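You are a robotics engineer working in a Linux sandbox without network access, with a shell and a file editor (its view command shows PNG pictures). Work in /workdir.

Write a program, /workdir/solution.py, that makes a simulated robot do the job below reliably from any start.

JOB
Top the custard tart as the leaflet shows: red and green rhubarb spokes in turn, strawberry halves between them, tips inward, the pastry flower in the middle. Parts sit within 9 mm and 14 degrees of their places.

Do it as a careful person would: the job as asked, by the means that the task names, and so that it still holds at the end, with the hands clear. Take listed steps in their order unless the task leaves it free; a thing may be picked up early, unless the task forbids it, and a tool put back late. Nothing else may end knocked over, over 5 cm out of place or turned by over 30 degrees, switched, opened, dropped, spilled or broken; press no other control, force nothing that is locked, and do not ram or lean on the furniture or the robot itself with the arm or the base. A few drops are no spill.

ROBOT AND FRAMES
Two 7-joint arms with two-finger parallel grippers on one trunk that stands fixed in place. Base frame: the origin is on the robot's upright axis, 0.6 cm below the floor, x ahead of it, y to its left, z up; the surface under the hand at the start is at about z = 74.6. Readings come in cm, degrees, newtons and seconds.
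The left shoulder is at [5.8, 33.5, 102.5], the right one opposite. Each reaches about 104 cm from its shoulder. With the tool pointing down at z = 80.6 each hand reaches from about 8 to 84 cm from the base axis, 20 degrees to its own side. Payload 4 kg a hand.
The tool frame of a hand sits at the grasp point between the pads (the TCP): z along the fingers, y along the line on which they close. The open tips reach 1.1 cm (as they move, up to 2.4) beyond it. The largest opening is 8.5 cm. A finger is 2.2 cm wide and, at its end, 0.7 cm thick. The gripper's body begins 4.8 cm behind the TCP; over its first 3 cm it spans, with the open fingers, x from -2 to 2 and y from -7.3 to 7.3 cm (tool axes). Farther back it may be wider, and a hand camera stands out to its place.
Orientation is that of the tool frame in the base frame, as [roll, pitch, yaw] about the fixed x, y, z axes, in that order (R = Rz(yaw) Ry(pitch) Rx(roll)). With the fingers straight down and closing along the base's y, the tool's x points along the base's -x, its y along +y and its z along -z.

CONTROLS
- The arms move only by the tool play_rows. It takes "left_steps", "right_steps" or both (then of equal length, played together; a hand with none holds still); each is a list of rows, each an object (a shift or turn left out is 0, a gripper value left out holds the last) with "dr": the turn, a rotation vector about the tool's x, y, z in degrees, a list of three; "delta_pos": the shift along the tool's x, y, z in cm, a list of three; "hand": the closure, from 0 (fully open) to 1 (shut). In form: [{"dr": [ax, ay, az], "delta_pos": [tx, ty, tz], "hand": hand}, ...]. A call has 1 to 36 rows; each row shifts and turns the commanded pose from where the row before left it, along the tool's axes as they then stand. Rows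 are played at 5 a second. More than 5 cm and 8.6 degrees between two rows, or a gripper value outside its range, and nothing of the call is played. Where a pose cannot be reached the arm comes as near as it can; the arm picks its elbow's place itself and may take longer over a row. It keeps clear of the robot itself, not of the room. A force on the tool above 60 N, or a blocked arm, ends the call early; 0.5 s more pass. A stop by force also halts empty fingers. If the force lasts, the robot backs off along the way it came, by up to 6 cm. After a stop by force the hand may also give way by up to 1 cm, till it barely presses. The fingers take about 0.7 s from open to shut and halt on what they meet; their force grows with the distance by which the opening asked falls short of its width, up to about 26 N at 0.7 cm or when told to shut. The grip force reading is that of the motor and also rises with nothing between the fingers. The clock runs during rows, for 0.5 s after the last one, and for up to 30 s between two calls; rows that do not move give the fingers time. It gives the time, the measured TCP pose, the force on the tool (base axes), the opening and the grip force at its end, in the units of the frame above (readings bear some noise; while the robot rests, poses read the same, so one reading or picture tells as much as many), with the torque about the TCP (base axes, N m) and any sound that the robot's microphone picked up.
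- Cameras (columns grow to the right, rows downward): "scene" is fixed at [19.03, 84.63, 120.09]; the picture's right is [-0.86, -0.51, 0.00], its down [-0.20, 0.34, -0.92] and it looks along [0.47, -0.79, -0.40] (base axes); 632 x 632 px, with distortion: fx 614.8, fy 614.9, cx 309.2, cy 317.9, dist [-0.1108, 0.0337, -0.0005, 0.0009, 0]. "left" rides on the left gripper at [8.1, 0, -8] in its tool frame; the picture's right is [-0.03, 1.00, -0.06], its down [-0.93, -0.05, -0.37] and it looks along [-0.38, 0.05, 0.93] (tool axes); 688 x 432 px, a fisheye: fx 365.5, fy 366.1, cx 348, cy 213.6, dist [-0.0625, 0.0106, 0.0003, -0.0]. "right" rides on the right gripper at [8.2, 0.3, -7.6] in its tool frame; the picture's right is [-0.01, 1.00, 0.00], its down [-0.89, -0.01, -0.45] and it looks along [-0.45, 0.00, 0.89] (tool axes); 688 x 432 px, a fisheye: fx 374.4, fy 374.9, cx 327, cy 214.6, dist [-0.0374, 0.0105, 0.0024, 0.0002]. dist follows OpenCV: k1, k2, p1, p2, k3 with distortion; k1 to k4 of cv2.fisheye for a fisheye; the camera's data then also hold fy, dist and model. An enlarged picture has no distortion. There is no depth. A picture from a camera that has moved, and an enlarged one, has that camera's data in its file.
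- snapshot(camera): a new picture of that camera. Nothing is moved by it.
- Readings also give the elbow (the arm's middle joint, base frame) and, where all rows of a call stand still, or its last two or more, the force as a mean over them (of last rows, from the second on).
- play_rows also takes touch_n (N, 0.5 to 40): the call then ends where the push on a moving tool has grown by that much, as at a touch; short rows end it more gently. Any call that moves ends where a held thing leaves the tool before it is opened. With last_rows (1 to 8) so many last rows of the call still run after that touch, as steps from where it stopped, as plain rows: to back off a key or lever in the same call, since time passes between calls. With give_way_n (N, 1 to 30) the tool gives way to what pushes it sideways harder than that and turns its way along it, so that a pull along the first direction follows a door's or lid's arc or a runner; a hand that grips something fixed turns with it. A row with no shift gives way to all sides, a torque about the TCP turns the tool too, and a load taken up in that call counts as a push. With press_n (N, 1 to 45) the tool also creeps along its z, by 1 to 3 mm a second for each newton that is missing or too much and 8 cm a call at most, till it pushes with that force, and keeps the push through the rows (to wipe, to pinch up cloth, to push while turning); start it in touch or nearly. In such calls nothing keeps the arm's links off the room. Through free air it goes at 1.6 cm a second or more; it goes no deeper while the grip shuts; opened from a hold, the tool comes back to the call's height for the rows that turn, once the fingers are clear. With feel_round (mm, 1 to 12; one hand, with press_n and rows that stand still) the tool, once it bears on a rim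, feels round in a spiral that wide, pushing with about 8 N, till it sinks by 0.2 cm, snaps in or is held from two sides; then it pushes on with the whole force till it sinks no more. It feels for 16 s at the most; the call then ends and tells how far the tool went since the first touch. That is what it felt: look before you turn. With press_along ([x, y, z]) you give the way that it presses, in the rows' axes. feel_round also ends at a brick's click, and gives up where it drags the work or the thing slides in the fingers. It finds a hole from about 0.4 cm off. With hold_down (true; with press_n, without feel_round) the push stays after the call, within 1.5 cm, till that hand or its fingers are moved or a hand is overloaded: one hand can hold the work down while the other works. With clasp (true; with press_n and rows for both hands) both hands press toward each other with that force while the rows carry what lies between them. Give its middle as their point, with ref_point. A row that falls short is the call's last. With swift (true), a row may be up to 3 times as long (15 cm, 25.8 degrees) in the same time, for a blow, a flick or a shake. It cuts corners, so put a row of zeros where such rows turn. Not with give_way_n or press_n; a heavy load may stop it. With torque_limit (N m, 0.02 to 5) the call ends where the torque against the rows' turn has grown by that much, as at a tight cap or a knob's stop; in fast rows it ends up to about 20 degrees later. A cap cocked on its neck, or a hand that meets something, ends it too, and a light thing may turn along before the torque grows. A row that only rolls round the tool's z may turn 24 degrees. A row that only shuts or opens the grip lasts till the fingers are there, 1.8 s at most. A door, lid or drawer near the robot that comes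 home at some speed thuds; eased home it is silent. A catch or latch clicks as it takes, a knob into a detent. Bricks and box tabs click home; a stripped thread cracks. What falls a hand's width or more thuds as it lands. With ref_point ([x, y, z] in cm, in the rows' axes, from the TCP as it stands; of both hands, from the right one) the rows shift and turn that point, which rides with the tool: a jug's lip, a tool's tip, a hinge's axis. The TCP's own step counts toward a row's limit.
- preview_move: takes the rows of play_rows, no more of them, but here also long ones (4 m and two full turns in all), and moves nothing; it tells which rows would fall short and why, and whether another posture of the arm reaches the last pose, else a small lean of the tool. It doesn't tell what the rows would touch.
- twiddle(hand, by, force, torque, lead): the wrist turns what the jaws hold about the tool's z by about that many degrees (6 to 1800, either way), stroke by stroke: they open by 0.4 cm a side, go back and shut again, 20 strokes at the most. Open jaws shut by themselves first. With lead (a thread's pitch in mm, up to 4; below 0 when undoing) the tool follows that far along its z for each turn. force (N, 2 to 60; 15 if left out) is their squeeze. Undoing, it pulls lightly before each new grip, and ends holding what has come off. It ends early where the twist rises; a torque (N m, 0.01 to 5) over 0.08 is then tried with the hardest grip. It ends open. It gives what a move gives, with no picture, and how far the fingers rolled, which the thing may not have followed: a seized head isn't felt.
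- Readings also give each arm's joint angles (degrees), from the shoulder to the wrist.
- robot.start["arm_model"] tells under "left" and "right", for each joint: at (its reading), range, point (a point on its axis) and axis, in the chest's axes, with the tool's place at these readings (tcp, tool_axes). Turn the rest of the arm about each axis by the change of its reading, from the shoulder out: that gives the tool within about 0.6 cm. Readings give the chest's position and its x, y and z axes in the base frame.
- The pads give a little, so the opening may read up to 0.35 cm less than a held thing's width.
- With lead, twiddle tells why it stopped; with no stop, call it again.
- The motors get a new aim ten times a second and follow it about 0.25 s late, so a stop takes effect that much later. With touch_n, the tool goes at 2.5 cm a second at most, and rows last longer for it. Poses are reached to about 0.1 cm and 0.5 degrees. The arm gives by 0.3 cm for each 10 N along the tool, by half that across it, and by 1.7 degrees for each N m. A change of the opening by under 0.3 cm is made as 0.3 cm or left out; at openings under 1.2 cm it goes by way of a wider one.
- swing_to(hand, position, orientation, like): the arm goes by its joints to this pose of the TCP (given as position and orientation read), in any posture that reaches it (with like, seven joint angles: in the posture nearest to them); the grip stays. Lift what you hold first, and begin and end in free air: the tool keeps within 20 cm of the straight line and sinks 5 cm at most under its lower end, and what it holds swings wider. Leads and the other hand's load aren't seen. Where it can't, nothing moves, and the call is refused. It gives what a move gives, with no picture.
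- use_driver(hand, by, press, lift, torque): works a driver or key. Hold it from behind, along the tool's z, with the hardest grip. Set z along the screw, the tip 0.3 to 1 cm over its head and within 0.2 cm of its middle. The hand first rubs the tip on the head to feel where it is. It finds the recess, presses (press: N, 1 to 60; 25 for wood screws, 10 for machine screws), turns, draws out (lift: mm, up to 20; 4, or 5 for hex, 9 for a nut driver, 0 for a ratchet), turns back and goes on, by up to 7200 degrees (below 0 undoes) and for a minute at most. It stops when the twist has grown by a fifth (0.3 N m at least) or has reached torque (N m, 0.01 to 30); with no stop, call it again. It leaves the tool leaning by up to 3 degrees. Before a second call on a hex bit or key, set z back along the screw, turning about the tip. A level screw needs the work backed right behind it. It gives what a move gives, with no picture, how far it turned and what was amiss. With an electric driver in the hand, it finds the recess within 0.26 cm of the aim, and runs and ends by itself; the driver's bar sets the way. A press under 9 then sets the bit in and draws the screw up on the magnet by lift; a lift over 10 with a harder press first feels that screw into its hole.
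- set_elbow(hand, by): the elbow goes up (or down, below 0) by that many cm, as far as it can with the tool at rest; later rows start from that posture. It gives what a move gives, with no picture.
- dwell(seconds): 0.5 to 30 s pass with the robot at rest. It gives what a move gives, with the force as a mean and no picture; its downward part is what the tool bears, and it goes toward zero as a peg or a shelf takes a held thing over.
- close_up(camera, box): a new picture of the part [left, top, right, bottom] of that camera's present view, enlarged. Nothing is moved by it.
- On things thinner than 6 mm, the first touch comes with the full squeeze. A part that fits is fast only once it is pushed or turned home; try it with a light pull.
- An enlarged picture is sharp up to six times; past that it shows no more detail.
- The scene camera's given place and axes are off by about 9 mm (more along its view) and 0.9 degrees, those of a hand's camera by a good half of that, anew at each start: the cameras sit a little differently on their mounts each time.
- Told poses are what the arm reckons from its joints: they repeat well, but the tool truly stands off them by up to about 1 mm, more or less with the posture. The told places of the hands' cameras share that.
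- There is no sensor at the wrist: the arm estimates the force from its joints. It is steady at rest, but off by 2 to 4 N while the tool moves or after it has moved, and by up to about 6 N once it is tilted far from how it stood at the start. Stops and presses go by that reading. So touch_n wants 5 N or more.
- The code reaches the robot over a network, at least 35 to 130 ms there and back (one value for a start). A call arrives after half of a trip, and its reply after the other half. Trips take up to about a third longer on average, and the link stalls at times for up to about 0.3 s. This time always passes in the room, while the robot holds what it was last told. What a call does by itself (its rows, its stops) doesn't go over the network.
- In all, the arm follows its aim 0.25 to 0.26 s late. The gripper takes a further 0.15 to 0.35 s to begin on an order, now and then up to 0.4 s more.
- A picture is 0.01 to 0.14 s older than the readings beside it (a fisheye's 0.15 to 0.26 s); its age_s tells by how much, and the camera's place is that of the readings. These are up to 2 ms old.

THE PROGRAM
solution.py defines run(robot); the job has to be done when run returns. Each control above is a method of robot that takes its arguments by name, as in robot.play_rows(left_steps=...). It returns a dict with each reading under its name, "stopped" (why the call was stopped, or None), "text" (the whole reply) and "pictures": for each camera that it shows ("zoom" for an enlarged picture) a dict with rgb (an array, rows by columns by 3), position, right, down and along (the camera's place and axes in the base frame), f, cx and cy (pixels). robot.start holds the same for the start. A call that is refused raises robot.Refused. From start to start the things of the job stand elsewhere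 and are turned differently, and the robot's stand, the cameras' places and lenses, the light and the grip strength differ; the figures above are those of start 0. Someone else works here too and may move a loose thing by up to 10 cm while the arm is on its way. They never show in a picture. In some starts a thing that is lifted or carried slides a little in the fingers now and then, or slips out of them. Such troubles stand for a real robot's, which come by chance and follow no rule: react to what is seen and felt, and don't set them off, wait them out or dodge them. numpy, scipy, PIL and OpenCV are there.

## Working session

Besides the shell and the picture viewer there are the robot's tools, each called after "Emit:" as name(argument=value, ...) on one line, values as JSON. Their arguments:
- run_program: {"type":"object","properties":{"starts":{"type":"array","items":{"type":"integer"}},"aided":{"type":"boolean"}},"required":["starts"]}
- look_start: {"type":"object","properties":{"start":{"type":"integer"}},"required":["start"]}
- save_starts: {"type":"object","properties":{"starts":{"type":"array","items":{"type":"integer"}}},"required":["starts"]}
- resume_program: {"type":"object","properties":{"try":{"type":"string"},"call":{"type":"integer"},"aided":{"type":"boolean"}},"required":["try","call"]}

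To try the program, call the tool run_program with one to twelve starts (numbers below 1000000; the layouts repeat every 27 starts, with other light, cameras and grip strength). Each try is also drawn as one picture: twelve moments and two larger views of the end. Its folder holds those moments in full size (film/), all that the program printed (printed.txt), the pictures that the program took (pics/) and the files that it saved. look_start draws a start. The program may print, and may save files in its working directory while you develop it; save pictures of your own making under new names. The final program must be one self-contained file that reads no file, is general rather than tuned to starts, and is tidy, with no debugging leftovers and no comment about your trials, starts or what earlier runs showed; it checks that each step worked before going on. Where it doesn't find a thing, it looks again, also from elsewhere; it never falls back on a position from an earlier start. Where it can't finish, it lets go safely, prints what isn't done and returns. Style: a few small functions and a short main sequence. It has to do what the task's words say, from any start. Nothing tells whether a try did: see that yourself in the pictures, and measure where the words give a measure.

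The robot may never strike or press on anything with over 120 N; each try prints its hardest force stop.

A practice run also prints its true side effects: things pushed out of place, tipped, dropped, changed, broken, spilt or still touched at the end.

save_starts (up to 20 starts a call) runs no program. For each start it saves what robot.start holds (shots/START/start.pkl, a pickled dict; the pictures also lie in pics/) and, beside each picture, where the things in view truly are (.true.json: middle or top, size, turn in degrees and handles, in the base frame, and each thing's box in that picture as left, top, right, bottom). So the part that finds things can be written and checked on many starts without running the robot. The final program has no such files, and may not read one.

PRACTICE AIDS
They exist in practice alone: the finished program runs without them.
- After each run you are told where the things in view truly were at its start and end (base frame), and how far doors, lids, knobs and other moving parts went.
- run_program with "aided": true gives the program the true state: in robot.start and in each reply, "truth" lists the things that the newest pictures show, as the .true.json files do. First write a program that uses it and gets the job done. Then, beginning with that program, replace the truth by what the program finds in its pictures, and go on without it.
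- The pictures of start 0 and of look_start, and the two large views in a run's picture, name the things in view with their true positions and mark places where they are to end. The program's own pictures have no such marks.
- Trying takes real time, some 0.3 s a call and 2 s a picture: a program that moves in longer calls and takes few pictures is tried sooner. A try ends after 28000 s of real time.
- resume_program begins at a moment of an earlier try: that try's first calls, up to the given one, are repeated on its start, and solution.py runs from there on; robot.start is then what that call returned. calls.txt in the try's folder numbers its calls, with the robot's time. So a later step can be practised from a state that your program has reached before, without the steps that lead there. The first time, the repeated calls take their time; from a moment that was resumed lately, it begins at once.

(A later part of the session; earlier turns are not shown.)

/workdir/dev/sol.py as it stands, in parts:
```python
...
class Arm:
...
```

```bash
cd /workdir; cat dev/p1.py | head -330
```

```text
"""Top the custard tart as the leaflet shows: flower, red spokes, green spokes, strawberries.

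Lengths are in cm and angles in degrees. A pose is a 4 x 4 matrix in the base frame. A part's
own frame lies in the middle of its flat underside, with x along it (toward a berry's tip).
"""
import copy
import itertools
import math
from collections import Counter, namedtuple
from dataclasses import dataclass, field

import cv2
import numpy as np
from scipy import ndimage
from scipy.optimize import least_squares, linear_sum_assignment, minimize
from scipy.spatial import ConvexHull, cKDTree
from scipy.spatial.transform import Rotation

# The leaflet's plan and the sizes of the things; heights count from the table top.
SPOKE_RADIUS, BERRY_RADIUS = 6.4, 8.15
RIM_OUTER, RIM_INNER, FLUTES, FLUTE_DEPTH = 11.28, 10.38, 40, 0.12
BOARD_TOP, CUSTARD_TOP, RIM_TOP = 0.8, 2.0, 2.7
BOARD_SIZE = np.array([25, 20])
LEAFLET_WIDTH, LEAFLET_BACK, LEAFLET_HEIGHT = 40.6, 15.0, 26.8
FLOWER, RED, GREEN, BERRY = "pastry flower", "red rhubarb", "green rhubarb", "strawberry half"
SHIFT_ALLOWED, TURN_ALLOWED = 0.55, 10               # the job's tolerances, less what the cameras may err
FULL_GAP = 8.5


# ---------------------------------------------------------------- geometry

def pose(position=(0, 0, 0), yaw=0.0, pitch=0.0, roll=0.0):
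    """A pose, or a stack of poses where the angles are arrays."""
    angles = np.stack(np.broadcast_arrays(roll, pitch, yaw), -1)
    matrix = np.tile(np.eye(4), (*angles.shape[:-1], 1, 1))
    matrix[..., :3, :3] = Rotation.from_euler("xyz", angles, degrees=True).as_matrix()
    matrix[..., :3, 3] = position
    return matrix


def nudge(vector):
    """The pose given by a shift and a rotation vector in radians."""
    matrix = np.eye(4)
    matrix[:3, :3] = cv2.Rodrigues(np.array(vector[3:], float))[0]
    matrix[:3, 3] = vector[:3]
    return matrix


def moved(frame, points):
    """Points given in a frame, or in each frame of a stack, as they lie in the base frame."""
    points = np.asarray(points)
    origin = frame[..., None, :3, 3] if frame.ndim == 3 and points.ndim == 2 else frame[..., :3, 3]
    return (frame[..., :3, :3] @ points if points.ndim == 1 else points @ frame[..., :3, :3].swapaxes(-1, -2)) + origin


def yaw_of(frame):
    return math.degrees(math.atan2(frame[1, 0], frame[0, 0]))


def tilt_of(frame):
    return math.degrees(math.acos(np.clip(frame[2, 2], -1, 1)))


def wrap(angle, period=360):
    return (angle + period / 2) % period - period / 2


def apart(a, b):
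    """The distance as seen from above."""
    return np.linalg.norm(np.asarray(a)[..., :2] - np.asarray(b)[..., :2], axis=-1)


def ring(radius, height, count):
    angle = np.arange(count) * 2 * np.pi / count
    return np.stack([radius * np.cos(angle), radius * np.sin(angle), np.full(count, height)], -1)


def grid(low, high, height, step):
    x, y = np.mgrid[low[0]:high[0]:step, low[1]:high[1]:step]
    return np.stack([x, y, np.full(x.shape, height)], -1)


# ---------------------------------------------------------------- shapes of the parts

class Shape:
    """A part's body, and points along the edges of its convex, coloured portion."""

    def __init__(self, colour, symmetry, corners, body=None, toppled=()):
        self.colour, self.symmetry = colour, symmetry
        hull = ConvexHull(corners)
        points, normals = [], []
        for face, (triangle, neighbours) in enumerate(zip(hull.simplices, hull.neighbors)):
            for corner, other in enumerate(neighbours):
                pair = hull.equations[[face, other], :3]
                if face < other and pair[0] @ pair[1] < 0.99999:
                    a, b = corners[np.delete(triangle, corner)]
                    count = math.ceil(np.linalg.norm(a - b) / 0.25)
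                    points += [a + (b - a) * (i + 0.5) / count for i in range(count)]
                    normals += [pair] * count
        self.points, self.normals = np.array(points), np.array(normals)
        self.skin = abs(self.normals[..., 0]) < 0.999          # cut ends are pale
        self.body = self.points if body is None else body
        self.faces = ConvexHull(self.body).equations
        self.middle = (self.body.min(0) + self.body.max(0)) / 2
        turns = [pose(pitch=pitch, roll=roll) @ pose(-self.middle) for pitch, roll in ((0, 0), *toppled)]
        self.rests = [pose([0, 0, -moved(turn, self.body)[:, 2].min()]) @ turn for turn in turns]


def loft(profile, section):
    return np.array([(x, scale * y, scale * z) for x, scale in profile for y, z in section])


def make_shapes():
    arch = np.linspace(0, np.pi, 11)
    berry = loft([(1.6, 0), (1.55, 0.26), (1.43, 0.48), (1.1, 0.82), (0.7, 1.09), (0.3, 1.26),
                  (-0.1, 1.36), (-0.5, 1.4), (-0.9, 1.36), (-1.3, 1.25), (-1.6, 1.03)],
                 list(zip(np.cos(arch), 1.06 * np.sin(arch))))
    side = [(0.9, 0), (0.9, 0.55), (0.8, 0.98), (0.58, 1.25), (0.22, 1.4)]
    stick = loft([(-2.9, 1), (2.9, 1)], side + [(-y, z) for y, z in side])
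    jam = np.vstack([ring(0.83, 0.92, 20), ring(0.7, 1.1, 20), ring(0.3, 1.2, 20)])
    pastry = np.vstack([ring(r, z, 40) for r, z in ((2.35, 0), (2.35, 0.9), (1.6, 1), (0.7, 1.2))])
    rolled = [(0, 97), (0, -97), (0, 180)]
    return {FLOWER: Shape("red", 45, jam, pastry),
            RED: Shape("red", 180, stick, toppled=rolled),
            GREEN: Shape("green", 180, stick, toppled=rolled),
            BERRY: Shape("red", 360, berry, toppled=[(-89.9, 0), (0, 180)])}


SHAPES = make_shapes()


@dataclass(eq=False)
class Part:
    kind: str
    pose: np.ndarray

    @property
    def shape(self):
        return SHAPES[self.kind]

    @property
    def middle(self):
        return moved(self.pose, self.shape.middle)

    @property
    def body(self):
        return moved(self.pose, self.shape.body)


def tip_reach(gap):
    """How far the fingertips stand out beyond the TCP."""
    return float(np.interp(gap, [1.8, 2.8, 4, 6, 7.3, FULL_GAP], [2.43, 2.38, 2.27, 1.92, 1.58, 1.1]))


# ---------------------------------------------------------------- pictures

def surroundings(score):
    """The level that a colour score has on the large surfaces near each pixel."""
    small = ndimage.maximum_filter(ndimage.median_filter(score[4::8, 4::8], 25), 5)
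    return cv2.resize(small, score.shape[::-1])


def edge_distance(chroma, seeds):
    """Grow sure pixels to the colour edge; give each pixel's signed distance from that edge."""
    seeds = ndimage.binary_opening(seeds, np.ones((3, 3)))
    near = ndimage.binary_fill_holes(ndimage.binary_dilation(seeds, iterations=7))
    nearest = ndimage.distance_transform_edt(near, return_distances=False, return_indices=True)
    behind = cv2.blur(chroma, (3, 3))[tuple(nearest)]
    weight = seeds.astype(np.float32)
    own = cv2.blur(chroma * weight[..., None], (21, 21)) / (cv2.blur(weight, (21, 21))[..., None] + 1e-6)
    contrast = np.linalg.norm(own - behind, axis=-1) + 1e-6
    mask = near & (((chroma - behind) * (own - behind)).sum(-1) / contrast > np.clip(0.27 * contrast, 0.09, 0.24))
    mask = cv2.morphologyEx(mask.astype(np.uint8), cv2.MORPH_CLOSE, np.ones((3, 3)))
    mask = ndimage.binary_opening(ndimage.binary_fill_holes(mask), np.ones((3, 3))).astype(np.uint8)
    inside, outside = (cv2.distanceTransform(m, cv2.DIST_L2, 5) for m in (mask, 1 - mask))
    return cv2.GaussianBlur(np.where(mask, 0.5 - inside, np.minimum(outside, 200) - 0.5), (0, 0), 0.8)


class View:
    """A picture of a hand's camera, with the maps that the searches work on."""

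    def __init__(self, picture, tool, gap, mount):
        self.picture, self.tool = picture, tool
        self.told = np.eye(4)
        self.told[:3] = np.array([picture[key] for key in ("right", "down", "along", "position")]).T
        self.set_mount(mount)
        self.log = np.log(cv2.GaussianBlur(picture["rgb"].astype(np.float32), (0, 0), 0.8) + 3)
        chroma = self.log[..., [0, 2]] - self.log[..., 1:2]
        red, blue = chroma[..., 0], chroma[..., 1]
        redness, greenness = red + 0.5 * blue, -red - 0.35 * blue
        seeds = {"red": redness > np.maximum(surroundings(redness) + 0.3, 0.58),
                 "green": (greenness > np.maximum(surroundings(greenness), -0.03) + 0.16)
                 & (blue < -0.25) & (red < 0.09)}
        self.edges = {colour: edge_distance(chroma, mask) for colour, mask in seeds.items()}
        self.free = self.free_of_fingers(gap)
        self.greyness = np.maximum(np.percentile((red - blue)[self.free > 0], 75) - (red - blue), 0)

    def set_mount(self, mount):
        """Correct the camera's told pose by the error of its mount."""
        self.camera = self.told @ mount
        self.eye = self.camera[:3, 3]

    def free_of_fingers(self, gap):
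        free = np.zeros(self.log.shape[:2], np.uint8)
        free[3:-3, 3:-3] = 1
        levels = [(1.3, -0.12, 1.0, tip_reach(gap) + 0.2), (1.4, -0.12, 1.9, tip_reach(gap) - 3.5),
                  (2.2, -0.3, 4.5, tip_reach(gap) - 4.6), (2.2, -2.5, 6.0, tip_reach(gap) - 7.5)]
        for side, pair in itertools.product((1, -1), zip(levels, levels[1:])):
            corners = [(x, side * (gap / 2 + y), z) for half, inner, outer, z in pair
                       for x in (-half, half) for y in (inner, outer)]
            cv2.fillConvexPoly(free, cv2.convexHull(self.project(moved(self.tool, corners)).astype(np.int32)), 0)
        return free

    def project(self, points):
        local = (points - self.eye) @ self.camera[:3, :3]
        aside = np.hypot(local[..., 0], local[..., 1]) + 1e-9
        angle, lens = np.arctan2(aside, local[..., 2]), self.picture
        scale = angle * np.polyval([*lens["dist"][::-1], 1], angle ** 2) / aside
        return local[..., :2] * scale[..., None] * [lens["f"], lens["fy"]] + [lens["cx"], lens["cy"]]

    def rays(self, pixels):
        """Lines of sight in the camera's axes."""
        lens = self.picture
        matrix = np.array([[lens["f"], 0, lens["cx"]], [0, lens["fy"], lens["cy"]], [0, 0, 1]])
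        flat = cv2.fisheye.undistortPoints(pixels[None].astype(float), matrix, np.array(lens["dist"]))[0]
        return np.column_stack([flat, np.ones(len(flat))])

    def sample(self, image, points, order=1):
        where = np.moveaxis(self.project(points)[..., ::-1], -1, 0)
        if image.ndim == 3:
            layers = np.moveaxis(image, -1, 0)
            return np.stack([ndimage.map_coordinates(i, where, order=order, mode="nearest") for i in layers], -1)
        return ndimage.map_coordinates(image, where, order=order, mode="nearest")

    def sees(self, points):
        return self.sample(self.free, points, 0) > 0

    def without(self, parts):
        """This view, blind where the given parts show."""
        view = copy.copy(self)
        view.free = self.free.copy()
        for part in parts:
            outline = cv2.convexHull(self.project(part.body).round().astype(np.int32))
            cv2.fillConvexPoly(view.free, outline, 0)
            cv2.polylines(view.free, [outline], True, 0, 5)
        return view


def vote(views, points, mask_of):
    """Count the views that see each point, and the share of them in which it lies in a mask."""
    seen = np.array([view.sees(points) for view in views])
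    hits = np.array([view.sample(mask_of(view), points, 0) for view in views])
    return seen.sum(0), (seen & hits).sum(0) / np.maximum(seen.sum(0), 1)


# ---------------------------------------------------------------- finding the parts

LOOSE = np.array([2, 2, 0.6, 0.5, 0.5, 2])          # how far a fit may stray: cm and radians
LEVEL = np.array([2, 2, 1e-3, 1e-3, 1e-3, 2])
SURE_FIT, GOOD_FIT, POOR_FIT = 0.05, 0.14, 0.19      # mean misfits of an outline


def outline_errors(part, view):
    """Points on the part's outline, how far outside its colour patch they lie, and the slope of that."""
    shape = part.shape
    eye = (view.eye - part.pose[:3, 3]) @ part.pose[:3, :3]
    front = np.einsum("nfk,nk->nf", shape.normals, eye - shape.points) > 0
    on_outline = (front & shape.skin).sum(1) == 1
    if part.kind == BERRY:                                      # its cut end is partly red
        on_outline &= front.sum(1) == 1
    points = moved(part.pose, shape.points[on_outline])
    seen = view.sees(points)
    points = points[seen & (seen.sum() > 0.3 * len(points))]
    probes = points + 0.03 * np.eye(4, 3, -1)[:, None]
    error = view.sample(view.edges[shape.colour], probes)
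    error = error * np.linalg.norm(points - view.eye, axis=1) / view.picture["f"]
    return points, error[0], (error[1:] - error[0]).T / 0.03


def misfit(part, views):
    """The mean error of the outline. Its geometric mean over the views forgives one that glare has spoilt."""
    errors = [outline_errors(part, view)[1] for view in views]
    means = [abs(np.clip(error, -0.5, 0.3)).mean() for error in errors if len(error)]
    return np.prod(means) ** (1 / len(means)) if len(means) >= min(2, len(views)) else 1.0


def robust_weights(errors, scale):
    return 1 / np.sqrt(1 + (errors / scale) ** 2) / 0.15


def fit(part, views, freedom=LOOSE, rounds=12):
    """Shift and turn a part until its outline matches all the views."""
    part, strayed = Part(part.kind, part.pose.copy()), np.zeros(6)
    for scale in np.geomspace(0.5, 0.07, rounds):
        points, errors, slopes = map(np.concatenate, zip(*(outline_errors(part, v) for v in views)))
        pivot, weights = part.middle, robust_weights(errors, scale)
        rows = np.hstack([slopes, np.cross(points - pivot, slopes)]) * weights[:, None]
        step = -np.linalg.solve(rows.T @ rows + np.diag(freedom ** -2.0 + 2),
                                rows.T @ (errors * weights) + strayed / freedom ** 2)
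        strayed += step
        part.pose[:3, 3] -= pivot
        part.pose = nudge(step) @ part.pose
        part.pose[:3, 3] += pivot
    return part


def petal_yaw(flower, views):
    """The direction of one of the flower's eight petals, by the dark creases between them."""
    rings, creases = np.array([ring(r, 0.9, 360) for r in (1.3, 1.5, 1.7)]) + flower.pose[:3, 3], 0
    for view in views:
        brightness = view.sample(view.log, rings).mean((0, 2))
        broad, fine = (ndimage.gaussian_filter1d(brightness, width, mode="wrap") for width in (7.5, 1.8))
        creases += ((broad - fine) * view.sees(rings[-1])).reshape(8, 45).sum(0)
    return creases.argmax() + 22.5


def best_fit(guesses, views):
    """Fit all guesses roughly and the likeliest ones finely, each at its own height and tilt."""
    rough = sorted((fit(guess, views, LEVEL, 5) for guess in guesses), key=lambda part: misfit(part, views))
    return min((fit(part, views, LEVEL) for part in rough[:3]), key=lambda part: misfit(part, views))


def likeliest(explanations, views):
    part = min(explanations, key=lambda pair: pair[0] * (misfit(pair[1], views) + 0.015))[1]
    if part.kind == FLOWER:
        part.pose = part.pose @ pose(yaw=wrap(petal_yaw(part, views) - yaw_of(part.pose), 45))
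    return part


def overlap(a, b):
```

```bash
cd /workdir; cat dev/p1.py | tail -n +331; cat runs/017*/printed.txt
```

```text
    """Whether two parts would have to be inside each other."""
    return any((moved(np.linalg.inv(p.pose), q.body) @ p.shape.faces[:, :3].T + p.shape.faces[:, 3]).max(1).min() < -0.45
               for p, q in ((a, b), (b, a))) if apart(a.middle, b.middle) < 6 else False


# ---------------------------------------------------------------- finding the tart, the leaflet and the boards

WORK_AREA = (36, -54), (94, 62)
CLEAR_RIM = 0.28


def edge_map(view, area):
    """The strength of colour edges on a level grid, as a function of their direction."""
    colours = view.sample(view.log, area)
    along_x, along_y = (ndimage.gaussian_filter(colours, (1, 1, 0), order=o) for o in ((1, 0, 0), (0, 1, 0)))
    tensor = np.stack([(a * b).sum(-1) for a, b in ((along_x, along_x), (along_x, along_y), (along_y, along_y))])
    return tensor * view.sees(area)


def rough_tart(views, height, step=0.2):
    """The middle of the best circle of the rim's size."""
    area = grid(*WORK_AREA, height, step)
    x, y = np.mgrid[-60:61, -60:61] * step
    radius = np.hypot(x, y) + 1e-6
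    band = ((radius > RIM_INNER - 0.3) & (radius < RIM_OUTER + 0.3)) / radius ** 2
    score = 0
    for view in views:
        xx, xy, yy = edge_map(view, area)
        strength = xx + yy + 0.06 ** 2
        score += cv2.filter2D((xx - yy) / strength, -1, band * (x * x - y * y), borderType=cv2.BORDER_CONSTANT)
        score += cv2.filter2D(2 * xy / strength, -1, band * 2 * x * y, borderType=cv2.BORDER_CONSTANT)
    return area[np.unravel_index(score.argmax(), score.shape)]


def fit_rim(views, middle):
    """Match both edges of the fluted rim near a guess: its middle, a crest's direction, and how well it shows."""
    outward = ring(1, 0, 6 * FLUTES + 1)
    angle = np.arctan2(outward[:, 1], outward[:, 0])

    def mismatch(guess):
        wave = FLUTE_DEPTH * np.cos(FLUTES * (angle - guess[2] / RIM_OUTER))
        radii = np.add.outer(np.add.outer([RIM_INNER, RIM_OUTER], [-0.08, 0.08]), wave)
        darkening = []
        for view in views:
            points = radii[..., None] * outward + middle + [*guess[:2], RIM_TOP - CUSTARD_TOP]
            points[0, :, outward @ (view.eye - middle) < RIM_INNER, 2] = middle[2]      # the wall's foot shows
            brightness = view.sample(view.log[..., 1], points)
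            darkening += list((brightness[:, 0] - brightness[:, 1])[view.sees(points[:, 0])])
        return -np.tanh(np.array(darkening) / 0.15).sum() / max(len(darkening), 4 * FLUTES)

    shifts = np.arange(-1.2, 1.3, 0.3)
    start = np.array(min(itertools.product(shifts, shifts, (0, 0.6, 1.2)), key=mismatch))
    best = minimize(mismatch, start, method="Nelder-Mead",
                    options=dict(initial_simplex=start + 0.15 * np.eye(4, 3, -1), xatol=0.01))
    return middle + [*best.x[:2], 0], math.degrees(best.x[2] / RIM_OUTER), -best.fun


def greyness(views, area):
    """How much greyer than the table the views show each point of a grid."""
    seen = np.array([view.sees(area) for view in views])
    return (seen * [view.sample(view.greyness, area) for view in views]).sum(0) / np.maximum(seen.sum(0), 1)


def best_match(views, middle, low, high, yaws, score_of, step=0.2):
    """The pose at which a pattern of greyness scores best, between low and high from a middle."""
    corner = middle - 62
    whole, best = greyness(views, grid(corner, middle + 62, middle[2], step)), (-np.inf, None)
    for yaw in yaws:
        area = moved(pose(middle + [*np.add(low, high) / 2, 0], yaw), grid((-36, -36), (36, 36), 0, step))
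        score = score_of(ndimage.map_coordinates(whole, np.moveaxis(area - corner, -1, 0)[:2] / step, order=1), step)
        score[~(((area - middle)[..., :2] > low) & ((area - middle)[..., :2] < high)).all(-1)] = -np.inf
        if score.max() > best[0]:
            best = score.max(), pose(area[np.unravel_index(score.argmax(), score.shape)], yaw)
    return best[1]


def rises(grey, axis):
    return np.tanh(ndimage.gaussian_filter1d(grey, 1.2, axis, order=1) / 0.08)


def find_leaflet(views, tart_foot):
    """The middle of the leaflet's foot: a white edge of known length behind the tart."""
    def score(grey, step):
        edge, length = rises(grey, 0), round(LEAFLET_WIDTH / step)
        return 2 * ndimage.uniform_filter1d(edge, length, 1) - ndimage.uniform_filter1d(edge, length + 30, 1)

    return best_match(views, tart_foot, (9, -13), (32, 13), range(-20, 21), score)


def find_board(views, level, side):
    """The middle of the grey board on one side of the tart."""
    def score(grey, step):
        cells, total = (BOARD_SIZE / step).astype(int), 0
        for axis in (0, 1):
            edge = ndimage.uniform_filter1d(rises(grey, axis), cells[1 - axis], 1 - axis)
            total += np.roll(edge, cells[axis] // 2, axis) - np.roll(edge, -(cells[axis] // 2), axis)
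        return total

    return best_match(views, level, (-16, 28 * side - 12), (16, 28 * side + 12), np.arange(-90, 90, 1.5), score)


# ---------------------------------------------------------------- a camera's mount

def patch_rays(view, height):
    """Lines of sight to the middles of the colour patches that are as large as a part."""
    mask = np.minimum(view.edges["red"], view.edges["green"]) < 0
    _, labels, stats, middles = cv2.connectedComponentsWithStats(mask.astype(np.uint8))
    rays = view.rays(middles)
    rays /= np.linalg.norm(rays, axis=1, keepdims=True)
    steepness = np.maximum(-rays @ view.camera[2, :3], 0.1)
    size = stats[:, cv2.CC_STAT_AREA] * ((view.eye[2] - height) / steepness / view.picture["f"]) ** 2
    whole = ~np.isin(np.arange(len(rays)), labels[view.free == 0])
    return rays[whole & (size > 4) & (size < 14) & (steepness > 0.6)]


def rough_mount(views, height):
    """The mount error with which the views agree on where the colour patches lie."""
    sights = [patch_rays(view, height) for view in views]

    def disagreement(vector):
        spots = []
        for view, rays in zip(views, sights):
            camera = view.told @ nudge(vector)
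            rays = rays @ camera[:3, :3].T
            spots.append((camera[:3, 3] + rays * (height - camera[2, 3]) / rays[:, 2:])[:, :2])
        gaps = np.vstack([(a[:, None] - b).reshape(-1, 2) for a, b in itertools.combinations(spots, 2)])
        return gaps

    vector, spread = np.zeros(6), np.array([0.5, 0.5, 0.5, 0.01, 0.01, 0.01])
    for limit in (2.5, 1.2, 0.7):
        same = np.linalg.norm(disagreement(vector), axis=1) < limit
        vector = least_squares(lambda v: np.append(disagreement(v)[same], 0.15 * v / spread), vector,
                               x_scale=spread, loss="soft_l1", f_scale=0.15).x
    return nudge(vector)


def refine_mount(mount, views, parts):
    """Fit the mount error together with the places of parts that lie flat."""
    parts = [part for part in parts if tilt_of(part.pose) < 1 and part.kind != FLOWER]
    for _ in range(4):
        stiffness, pull = np.diag(np.array([0.5, 0.5, 0.5, 0.01, 0.01, 0.01]) ** -2), np.zeros(6)
        for part in parts:
            blocks = []
            for view in views:
                points, errors, slopes = outline_errors(part, view)
                axes = view.camera[:3, :3]
                blocks.append(np.column_stack([
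                    slopes[:, :2], np.cross(points - part.middle, slopes)[:, 2], np.ones(len(points)),
                    slopes @ axes, np.cross(points - view.eye, slopes) @ axes, errors])
                    * robust_weights(errors, 0.1)[:, None])
            own, rest = np.hsplit(np.vstack(blocks), [4])
            rest = rest - own @ np.linalg.lstsq(own, rest, rcond=None)[0]
            stiffness += rest[:, :6].T @ rest[:, :6]
            pull += rest[:, :6].T @ rest[:, 6]
        mount = mount @ nudge(np.linalg.solve(stiffness, pull))
        for view in views:
            view.set_mount(mount)
        parts = [fit(part, views, LEVEL, 3) for part in parts]
    return mount


# ---------------------------------------------------------------- what is known of the table

def places(tart):
    """The parts as they are to lie, in the order of the leaflet's steps."""
    def spread(kind, radius, angles):
        return [Part(kind, tart @ pose(yaw=angle) @ pose([radius, 0, 0], 180)) for angle in angles]

    return ([Part(FLOWER, tart)] + spread(RED, SPOKE_RADIUS, range(0, 360, 90))
            + spread(GREEN, SPOKE_RADIUS, range(45, 360, 90)) + spread(BERRY, BERRY_RADIUS, np.arange(22.5, 360, 45)))


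def fills(part, place):
    return (part.kind == place.kind and apart(part.middle, place.middle) < SHIFT_ALLOWED and tilt_of(part.pose) < 12
            and abs(wrap(yaw_of(part.pose) - yaw_of(place.pose), part.shape.symmetry)) < TURN_ALLOWED)


@dataclass
class Scene:
    table: float
    tart: np.ndarray = None                             # on the custard's middle, x along a red spoke
    leaflet: np.ndarray = None
    boards: list = None
    parts: list = field(default_factory=list)
    failures: list = field(default_factory=list)        # tool poses at which a step went wrong
    inspections: int = 0

    def on_tart(self, points):
        return apart(points, self.tart[:3, 3]) < RIM_OUTER

    def open_places(self):
        return [place for place in places(self.tart) if not any(fills(part, place) for part in self.parts)]

    def loose_parts(self):
        plan = places(self.tart)
        return [part for part in self.parts if not any(fills(part, place) for place in plan)]

    def lacks_parts(self):
        return bool(Counter(place.kind for place in places(self.tart)) - Counter(part.kind for part in self.parts))

    def behind_leaflet(self, points):
        local = moved(np.linalg.inv(self.leaflet), points)
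        return (local[..., 0] > 0) & (abs(local[..., 1]) < LEAFLET_WIDTH / 2 + 0.3 * local[..., 0])

    def locate_tart(self, views):
        middle, crest, clarity = fit_rim(views, rough_tart(views, self.table + CUSTARD_TOP))
        if clarity > CLEAR_RIM:
            facing = 0 if self.tart is None else yaw_of(self.tart)
            self.tart = pose(middle, facing + wrap(crest - facing, 360 / FLUTES))
        return clarity > CLEAR_RIM

    def align_pattern(self):
        """Turn the pattern by whole flutes, if that suits the parts on the tart better."""
        laid = [part for part in self.parts if self.on_tart(part.middle)]
        turns = sorted(wrap(np.arange(FLUTES) * 360 / FLUTES), key=abs)[:FLUTES // 4 + 1]
        self.tart = max(self.tart @ pose(yaw=turns),
                        key=lambda tart: sum(fills(part, place) for place in places(tart) for part in laid))

    def locate_fixtures(self, views):
        foot = self.tart[:3, 3] - [0, 0, CUSTARD_TOP]
        self.leaflet = find_leaflet(views, foot)
        self.boards = [find_board(views, foot + [0, 0, BOARD_TOP], side) for side in (1, -1)]

    def depth_on_board(self, spot):
        """How far a spot lies inside a board's edge; below zero outside it."""
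        return max((BOARD_SIZE / 2 - abs(moved(np.linalg.inv(board), spot)[:2])).min() for board in self.boards)

    def levels_at(self, spot, doubt):
        """The heights of the surfaces on which a part may rest whose middle is within doubt of this spot."""
        if self.on_tart(spot):
            return [self.table + CUSTARD_TOP]
        depth = self.depth_on_board(spot)
        return [self.table + top for top, fits in ((0, depth < doubt - 0.7), (BOARD_TOP, depth > -doubt)) if fits]

    def explanations(self, colour, spots, views):
        """Parts that may make a colour patch, lying flat, leaning or toppled, each with the odds against it."""
        level = np.mean(self.levels_at(spots[0], 2))
        guesses = [[Part(kind, pose([*spot[:2], level], yaw)) for spot in spots for yaw in range(0, shape.symmetry, 45)]
                   for kind, shape in SHAPES.items() if shape.colour == colour]
        leaning = min((fit(best_fit(parts, views), views) for parts in guesses), key=lambda part: misfit(part, views))
        shape, spot = leaning.shape, leaning.middle
        frames = [pose([*spot[:2], z], yaw_of(leaning.pose) + turn) for z in self.levels_at(spot, 0.5)
                  for turn in range(0, 360, 60 if leaning.kind == BERRY else 360)]
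        steep = math.sin(math.radians(tilt_of(leaning.pose))) * np.ptp(shape.body[:, 0]) > 0.8 * BOARD_TOP
        return [(1.1 if steep and -3 < self.depth_on_board(spot) < 0.3 else 1.6, leaning)] + [
            (odds, best_fit([Part(leaning.kind, frame @ rest) for frame in frames for rest in rests], views))
            for odds, rests in ((1, shape.rests[:1]), (1.4, shape.rests[1:])) if rests]

    def confirm(self, part, views):
        """Correct a part's pose by new views, or forget the part if they do not show it so."""
        self.parts.remove(part)
        views = [view.without(self.parts) for view in views]
        found = fit(part, views, LEVEL)
        if misfit(found, views) > POOR_FIT or apart(found.middle, part.middle) > 1:
            return False
        rivals = self.explanations(part.shape.colour, [found.middle], views) if misfit(found, views) > SURE_FIT else []
        if likeliest([(0.7, found), *rivals], views) is not found:
            return False
        part.pose = found.pose
        self.parts.append(part)
        return True

    def locate_parts(self, views, spot, reach=22):
        """Check the known parts around a spot, and add those that are new."""
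        for part in [part for part in self.parts if apart(part.middle, spot) < reach - 2]:
            self.confirm(part, views)
        area = grid(spot - reach, spot + reach, self.table + BOARD_TOP + 0.5, 0.2)
        area[self.on_tart(area), 2] = self.table + CUSTARD_TOP + 0.8
        for colour in ("red", "green"):
            unexplained = [view.without(self.parts) for view in views]
            seen, share = vote(unexplained, area, lambda view: view.edges[colour] < 1)
            patches = (seen > 1) & (share > 0.7) & ~self.behind_leaflet(area) & (apart(area, spot) < reach)
            while (depth := ndimage.distance_transform_edt(patches)).max() > 1.5:
                peak = area[np.unravel_index((ndimage.uniform_filter(depth, 3) * patches).argmax(), depth.shape)]
                spots = [peak, area[patches & (apart(area, peak) < 4)].mean(0)]
                patches &= apart(area, peak) > 1.2
                part = likeliest(self.explanations(colour, spots, unexplained), unexplained)
                if misfit(part, unexplained) < GOOD_FIT and not any(overlap(part, other) for other in self.parts):
                    self.parts.append(part)
                    unexplained = [view.without([part]) for view in unexplained]
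                    patches[patches] = cKDTree(part.body[:, :2]).query(area[patches][:, :2])[0] > 0.6
21.0 2.60>2.48:7867 4444 7777 6666 7777 8777 6776 6666 5666 6655 7686 7676 7777 7877
0.0 2.70>2.52:5666 6665 5666 6666 7677 6666 6767 6666 6666 6666 7767 6666 7776 6667
-21.0 2.55>2.44:6766 6767 5666 6656 7776 7766 6666 7767 6666 5665 7777 6666 6666 6676
7.0 2.65>2.52:7777 3333 6666 7777 8787 6776 9999 6666 8777 5666 6666 8778 8778 5555
28.0 2.65>2.52:7766 6666 6666 6656 7777 6666 7766 9988 6666 6666 7777 7766 8777 6666
   twiddle 5 1.84 0.2 [-0.08 -0.03  0.07] ['fingers rolled: -6.0', 'strokes: 1']
   twiddle 5 1.84 0.0 [ 0.03 -0.03  0.06] ['fingers rolled: -6.0', 'strokes: 1']
   twiddle 5 1.8 0.1 [-0.01  0.03  0.11] ['fingers rolled: -6.0', 'strokes: 1']
-7.0 2.65>2.48:6667 8777 6666 6666 7777 7877 6666 5666 6566 6656 6556 5666 6566 6666
   twiddle 5 1.92 0.1 [ 0.06 -0.   -0.03] 
   twiddle 5 1.88 0.0 [-0.02  0.04  0.07] 
   twiddle 5 1.92 0.1 [ 0.03 -0.   -0.03] 
14.0 2.65>2.48:6666 7776 7776 7666 6777 6777 7877 7776 7777 4444 7777 6777 7766 6666
   twiddle 5 1.88 0.0 [-0.02 -0.15  0.07] 
   twiddle 5 1.88 0.0 [-0.02  0.04  0.  ] 
   twiddle 5 1.88 0.1 [0.06 0.07 0.07] 
The tart is topped.
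```

```bash
cd /workdir
cat runs/009_start*/log.txt runs/008_start*/log.txt | grep -B1 ' squeeze' | grep ' lower' | awk '{print $NF}' | sort | uniq -c; grep -h ' squeeze' runs/009_start3/log.txt | head -30; head -c 1500 runs/009_start3/calls.txt
```

```text
    220 0.0
    213 0.1
     24 0.2
      4 0.3
      1 0.5
      2 0.7
      1 0.8
      1 0.9
      1 1.0
      1 1.1
      1 1.4
[211s #81]  squeeze True 4.6 gap 4.24 F 1.7 4.36>4.44/0.8 4.28>4.36/1.1 4.20>4.24/1.7
[261s #106]  squeeze True 1.8 gap 1.72 F 2.0 1.80>1.80/0.1 1.72>1.76/1.0 1.64>1.72/2.0
[314s #129]  squeeze True 1.8 gap 1.72 F 2.5 1.80>1.80/0.1 1.72>1.76/0.7 1.64>1.72/2.5
[351s #152]  squeeze True 1.8 gap 1.72 F 2.2 1.80>1.80/0.0 1.72>1.76/0.7 1.64>1.72/2.2
[384s #173]  squeeze True 1.8 gap 1.8 F 1.7 2.60>2.60/0.1 1.80>1.84/0.5 1.72>1.80/1.7
[420s #194]  squeeze True 1.8 gap 1.76 F 1.5 2.60>2.68/0.1 1.80>1.80/0.1 1.72>1.76/1.5
[460s #217]  squeeze True 1.8 gap 1.76 F 1.9 1.80>1.84/0.0 1.72>1.76/1.2 1.64>1.76/1.9
[521s #240]  squeeze True 1.8 gap 1.72 F 2.1 1.80>1.84/0.1 1.72>1.76/0.9 1.64>1.72/2.1
[556s #263]  squeeze True 1.8 gap 1.72 F 2.1 1.80>1.80/0.0 1.72>1.76/1.1 1.64>1.72/2.1
[598s #286]  squeeze True 1.8 gap 1.72 F 1.7 1.80>1.80/0.0 1.72>1.76/1.0 1.64>1.72/1.7
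[653s #313]  squeeze True 2.8 gap 2.6 F 1.6 2.72>2.72/0.1 2.64>2.64/0.5 2.56>2.60/1.6
[702s #338]  squeeze True 2.8 gap 2.6 F 1.5 2.72>2.72/0.2 2.64>2.64/1.0 2.56>2.60/1.5
[766s #373]  squeeze True 2.8 gap 2.36 F 1.5 2.32>2.36/0.1 2.24>2.28/1.0 2.16>2.36/1.5
[836s #407]  squeeze True 2.8 gap 2.52 F 1.8 2.64>2.64/0.1 2.56>2.56/0.8 2.48>2.52/1.8
[882s #434]  squeeze True 2.8 gap 2.56 F 1.4 2.64>2.60/0.0 2.56>2.60/0.0 2.48>2.56/1.4
[949s #475]  squeeze False 2.8 gap 3.0 F 0.0 2.16>2.20/0.1 2.08>2.16/0.9 2.00>3.00/0.0
[1099s #550]  squeeze True 2.8 gap 2.12 F 1.5 2.24>2.24/0.0 2.16>2.16/1.0 2.08>2.12/1.5
[1147s #577]  squeeze True 2.8 gap 2.64 F 2.3 2.72>2.72/0.7 2.64>2.68/1.2 2.56>2.64/2.3
[1196s #606]  squeeze True 2.8 gap 2.52 F 3.7 2.56>2.56/0.4 2.48>2.48/1.3 2.40>2.52/3.7
[1250s #631]  squeeze True 2.8 gap 2.64 F 2.4 2.72>2.76/0.1 2.64>2.68/0.9 2.56>2.64/2.4
[1303s #660]  squeeze True 3.2 gap 3.0 F 3.4 3.04>3.12/1.0 2.96>3.96/0.1 2.88>3.00/3.4
[1354s #685]  squeeze True 3.2 gap 3.28 F 1.4 2.88>3.00/3.4 4.00>4.00/0.2 3.20>3.28/1.4
[1699s #846]  squeeze False 3.2 gap 2.44 F 0.0 2.56>2.52/0.1 2.48>2.44/0.1 2.40>2.44/0.0
[2300s #1124]  squeeze False 2.8 gap 1.96 F 0.0 2.16>2.16/0.1 2.08>2.08/0.1 2.00>1.96/0.0
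[2621s #1277]  squeeze False 3.2 gap 2.44 F 0.1 2.56>2.52/0.0 2.48>2.44/0.2 2.40>2.44/0.1
[2969s #1432]  squeeze False 2.8 gap 2.04 F 0.0 2.16>2.12/0.0 2.08>2.12/0.0 2.00>2.04/0.0
[3298s #1585]  squeeze False 2.8 gap 2.0 F 0.1 2.16>2.20/0.1 2.08>2.08/0.1 2.00>2.00/0.1
[3620s #1738]  squeeze False 3.2 gap 2.4 F 0.2 2.56>2.60/0.1 2.48>2.52/0.3 2.40>2.40/0.2
[3974s #1893]  squeeze False 3.2 gap 2.4 F 0.4 2.56>2.60/0.4 2.48>2.48/0.2 2.40>2.40/0.4
[4322s #2048]  squeeze False 2.8 gap 1.96 F 0.0 2.16>2.16/0.0 2.08>2.08/0.2 2.00>1.96/0.0
1 2.7 s swing_to
2 6.3 s swing_to
3 9.8 s swing_to
4 10.8 s dwell
5 10.9 s snapshot
6 16.3 s swing_to
7 17.4 s dwell
8 17.4 s snapshot
9 22.6 s swing_to
10 23.7 s dwell
11 23.8 s snapshot
12 29.2 s swing_to
13 30.3 s dwell
14 30.4 s snapshot
15 32.8 s play_rows
16 40.2 s swing_to
17 41.9 s play_rows
18 48.7 s play_rows
19 52.4 s play_rows
20 53.3 s play_rows
21 55.4 s play_rows
22 56.4 s play_rows
23 57.7 s play_rows
24 59.7 s play_rows
25 61.2 s swing_to
26 68.6 s swing_to
27 69.7 s dwell
28 69.8 s snapshot
29 75.2 s swing_to
30 76.3 s dwell
31 76.4 s snapshot
32 81.5 s swing_to
33 82.6 s dwell
34 82.7 s snapshot
35 88.0 s swing_to
36 89.1 s dwell
37 89.2 s snapshot
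38 90.6 s play_rows
39 97.9 s swing_to
40 102.0 s swing_to
41 103.1 s dwell
42 103.2 s snapshot
43 108.7 s swing_to
44 109.7 s dwell
45 109.8 s snapshot
46 115.0 s swing_to
47 116.1 s dwell
48 116.2 s snapshot
49 121.6 s swing_to
50 122.6 s dwell
51 122.7 s snapshot
52 125.0 s swing_to
53 126.1 s dwell
54 126.2 s snapshot
55 131.6 s swing_to
56 132.7 s dwell
57 132.7 s snapshot
58 137.9 s swing_to
59 139.0 s dwell
60 139.1 s snapshot
61 144.5 s swing_to
62 145.6 s dwell
63 145.7 s snapshot
64 187.3 s swing_to
65 189.1 s play_rows
66 190.1 s dwell
67 190.2 s snapshot
68 191.9 s play_rows
69 195.5 s play_rows
70 196.6 s play_rows
71 198.0 s play_rows
72 199.2 s play_rows
73 200.8 s play_rows
74 201.9 s play_rows
75 203.3 s play_rows
76 204.4 s play_rows
77 206.2 s play_rows
78 207.4 s play_rows
79 208.8 s play_rows
```

```bash
cd /workdir; for s in 2 3 23 26 4 10 22 24; do echo == $s; grep -c REFUSED runs/009_start$s/log.txt; grep REFUSED runs/009_start$s/log.txt | sed 's/.*}//' | cut -c1-160 | sort | uniq -c; grep NOTE runs/009_start$s/log.txt | sed 's/.*NOTE//' | sed 's/[0-9.-]\+/N/g' | cut -c1-150 | sort | uniq -c; echo rim1 $(grep -c ' rim 1' runs/009_start$s/log.txt) $(grep -A1 ' rim 1' runs/009_start$s/log.txt | grep -c ' rim 4'); done
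```

```text
== 2
0
      3  play_rows stopped in row N (left hand): the force on the tool changed by as much as was asked
      6  play_rows stopped in row N (right hand): the held thing left the tool
rim1 17 1
== 3
0
      2  play_rows stopped in row N (left hand): the force on the tool changed by as much as was asked
      4  play_rows stopped in row N (left hand): the held thing left the tool
      3  play_rows stopped in row N (right hand): the held thing left the tool
      1  swing_to stopped (right hand): the held thing left the tool
rim1 16 0
== 23
1
      1  it found no way there; nothing moved
     10  play_rows stopped in row N (left hand): the force on the tool changed by as much as was asked
      2  play_rows stopped in row N (left hand): the held thing left the tool
      5  play_rows stopped in row N (right hand): the force on the tool changed by as much as was asked
      2  play_rows stopped in row N (right hand): the held thing left the tool
rim1 20 1
== 26
0
     34  play_rows stopped in row N (left hand): the force on the tool changed by as much as was asked
      4  play_rows stopped in row N (right hand): the force on the tool changed by as much as was asked
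      5  play_rows stopped in row N (right hand): the held thing left the tool
rim1 16 1
== 4
3
      3  it found no way there; nothing moved
      2  play_rows stopped in row N (left hand): the force on the tool changed by as much as was asked
      2  play_rows stopped in row N (left hand): the held thing left the tool
      2  play_rows stopped in row N (right hand): the force on the tool changed by as much as was asked
      7  play_rows stopped in row N (right hand): the held thing left the tool
rim1 15 0
== 10
0
      1  play_rows ['right hand out of reach, approached as far as the arm can: row N (row N: joint N at its end (N is at the shoulder); short by N cm and N d
      2  play_rows stopped in row N (left hand): the force on the tool changed by as much as was asked
      2  play_rows stopped in row N (left hand): the held thing left the tool
      5  play_rows stopped in row N (right hand): the held thing left the tool
rim1 18 0
== 22
0
      8  play_rows stopped in row N (left hand): the force on the tool changed by as much as was asked
      9  play_rows stopped in row N (left hand): the held thing left the tool
      2  play_rows stopped in row N (right hand): the force on the tool changed by as much as was asked
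      6  play_rows stopped in row N (right hand): the held thing left the tool
rim1 18 0
== 24
0
      3  play_rows ['left hand out of reach, approached as far as the arm can: row N (row N: joint N at its end (N is at the shoulder); short by N cm and N de
      2  play_rows ['right hand out of reach, approached as far as the arm can: row N (row N: joint N at its end (N is at the shoulder); short by N cm and N d
      5  play_rows stopped in row N (left hand): the force on the tool changed by as much as was asked
      1  play_rows stopped in row N (left hand): the held thing left the tool
      9  play_rows stopped in row N (right hand): the held thing left the tool
rim1 15 1
```

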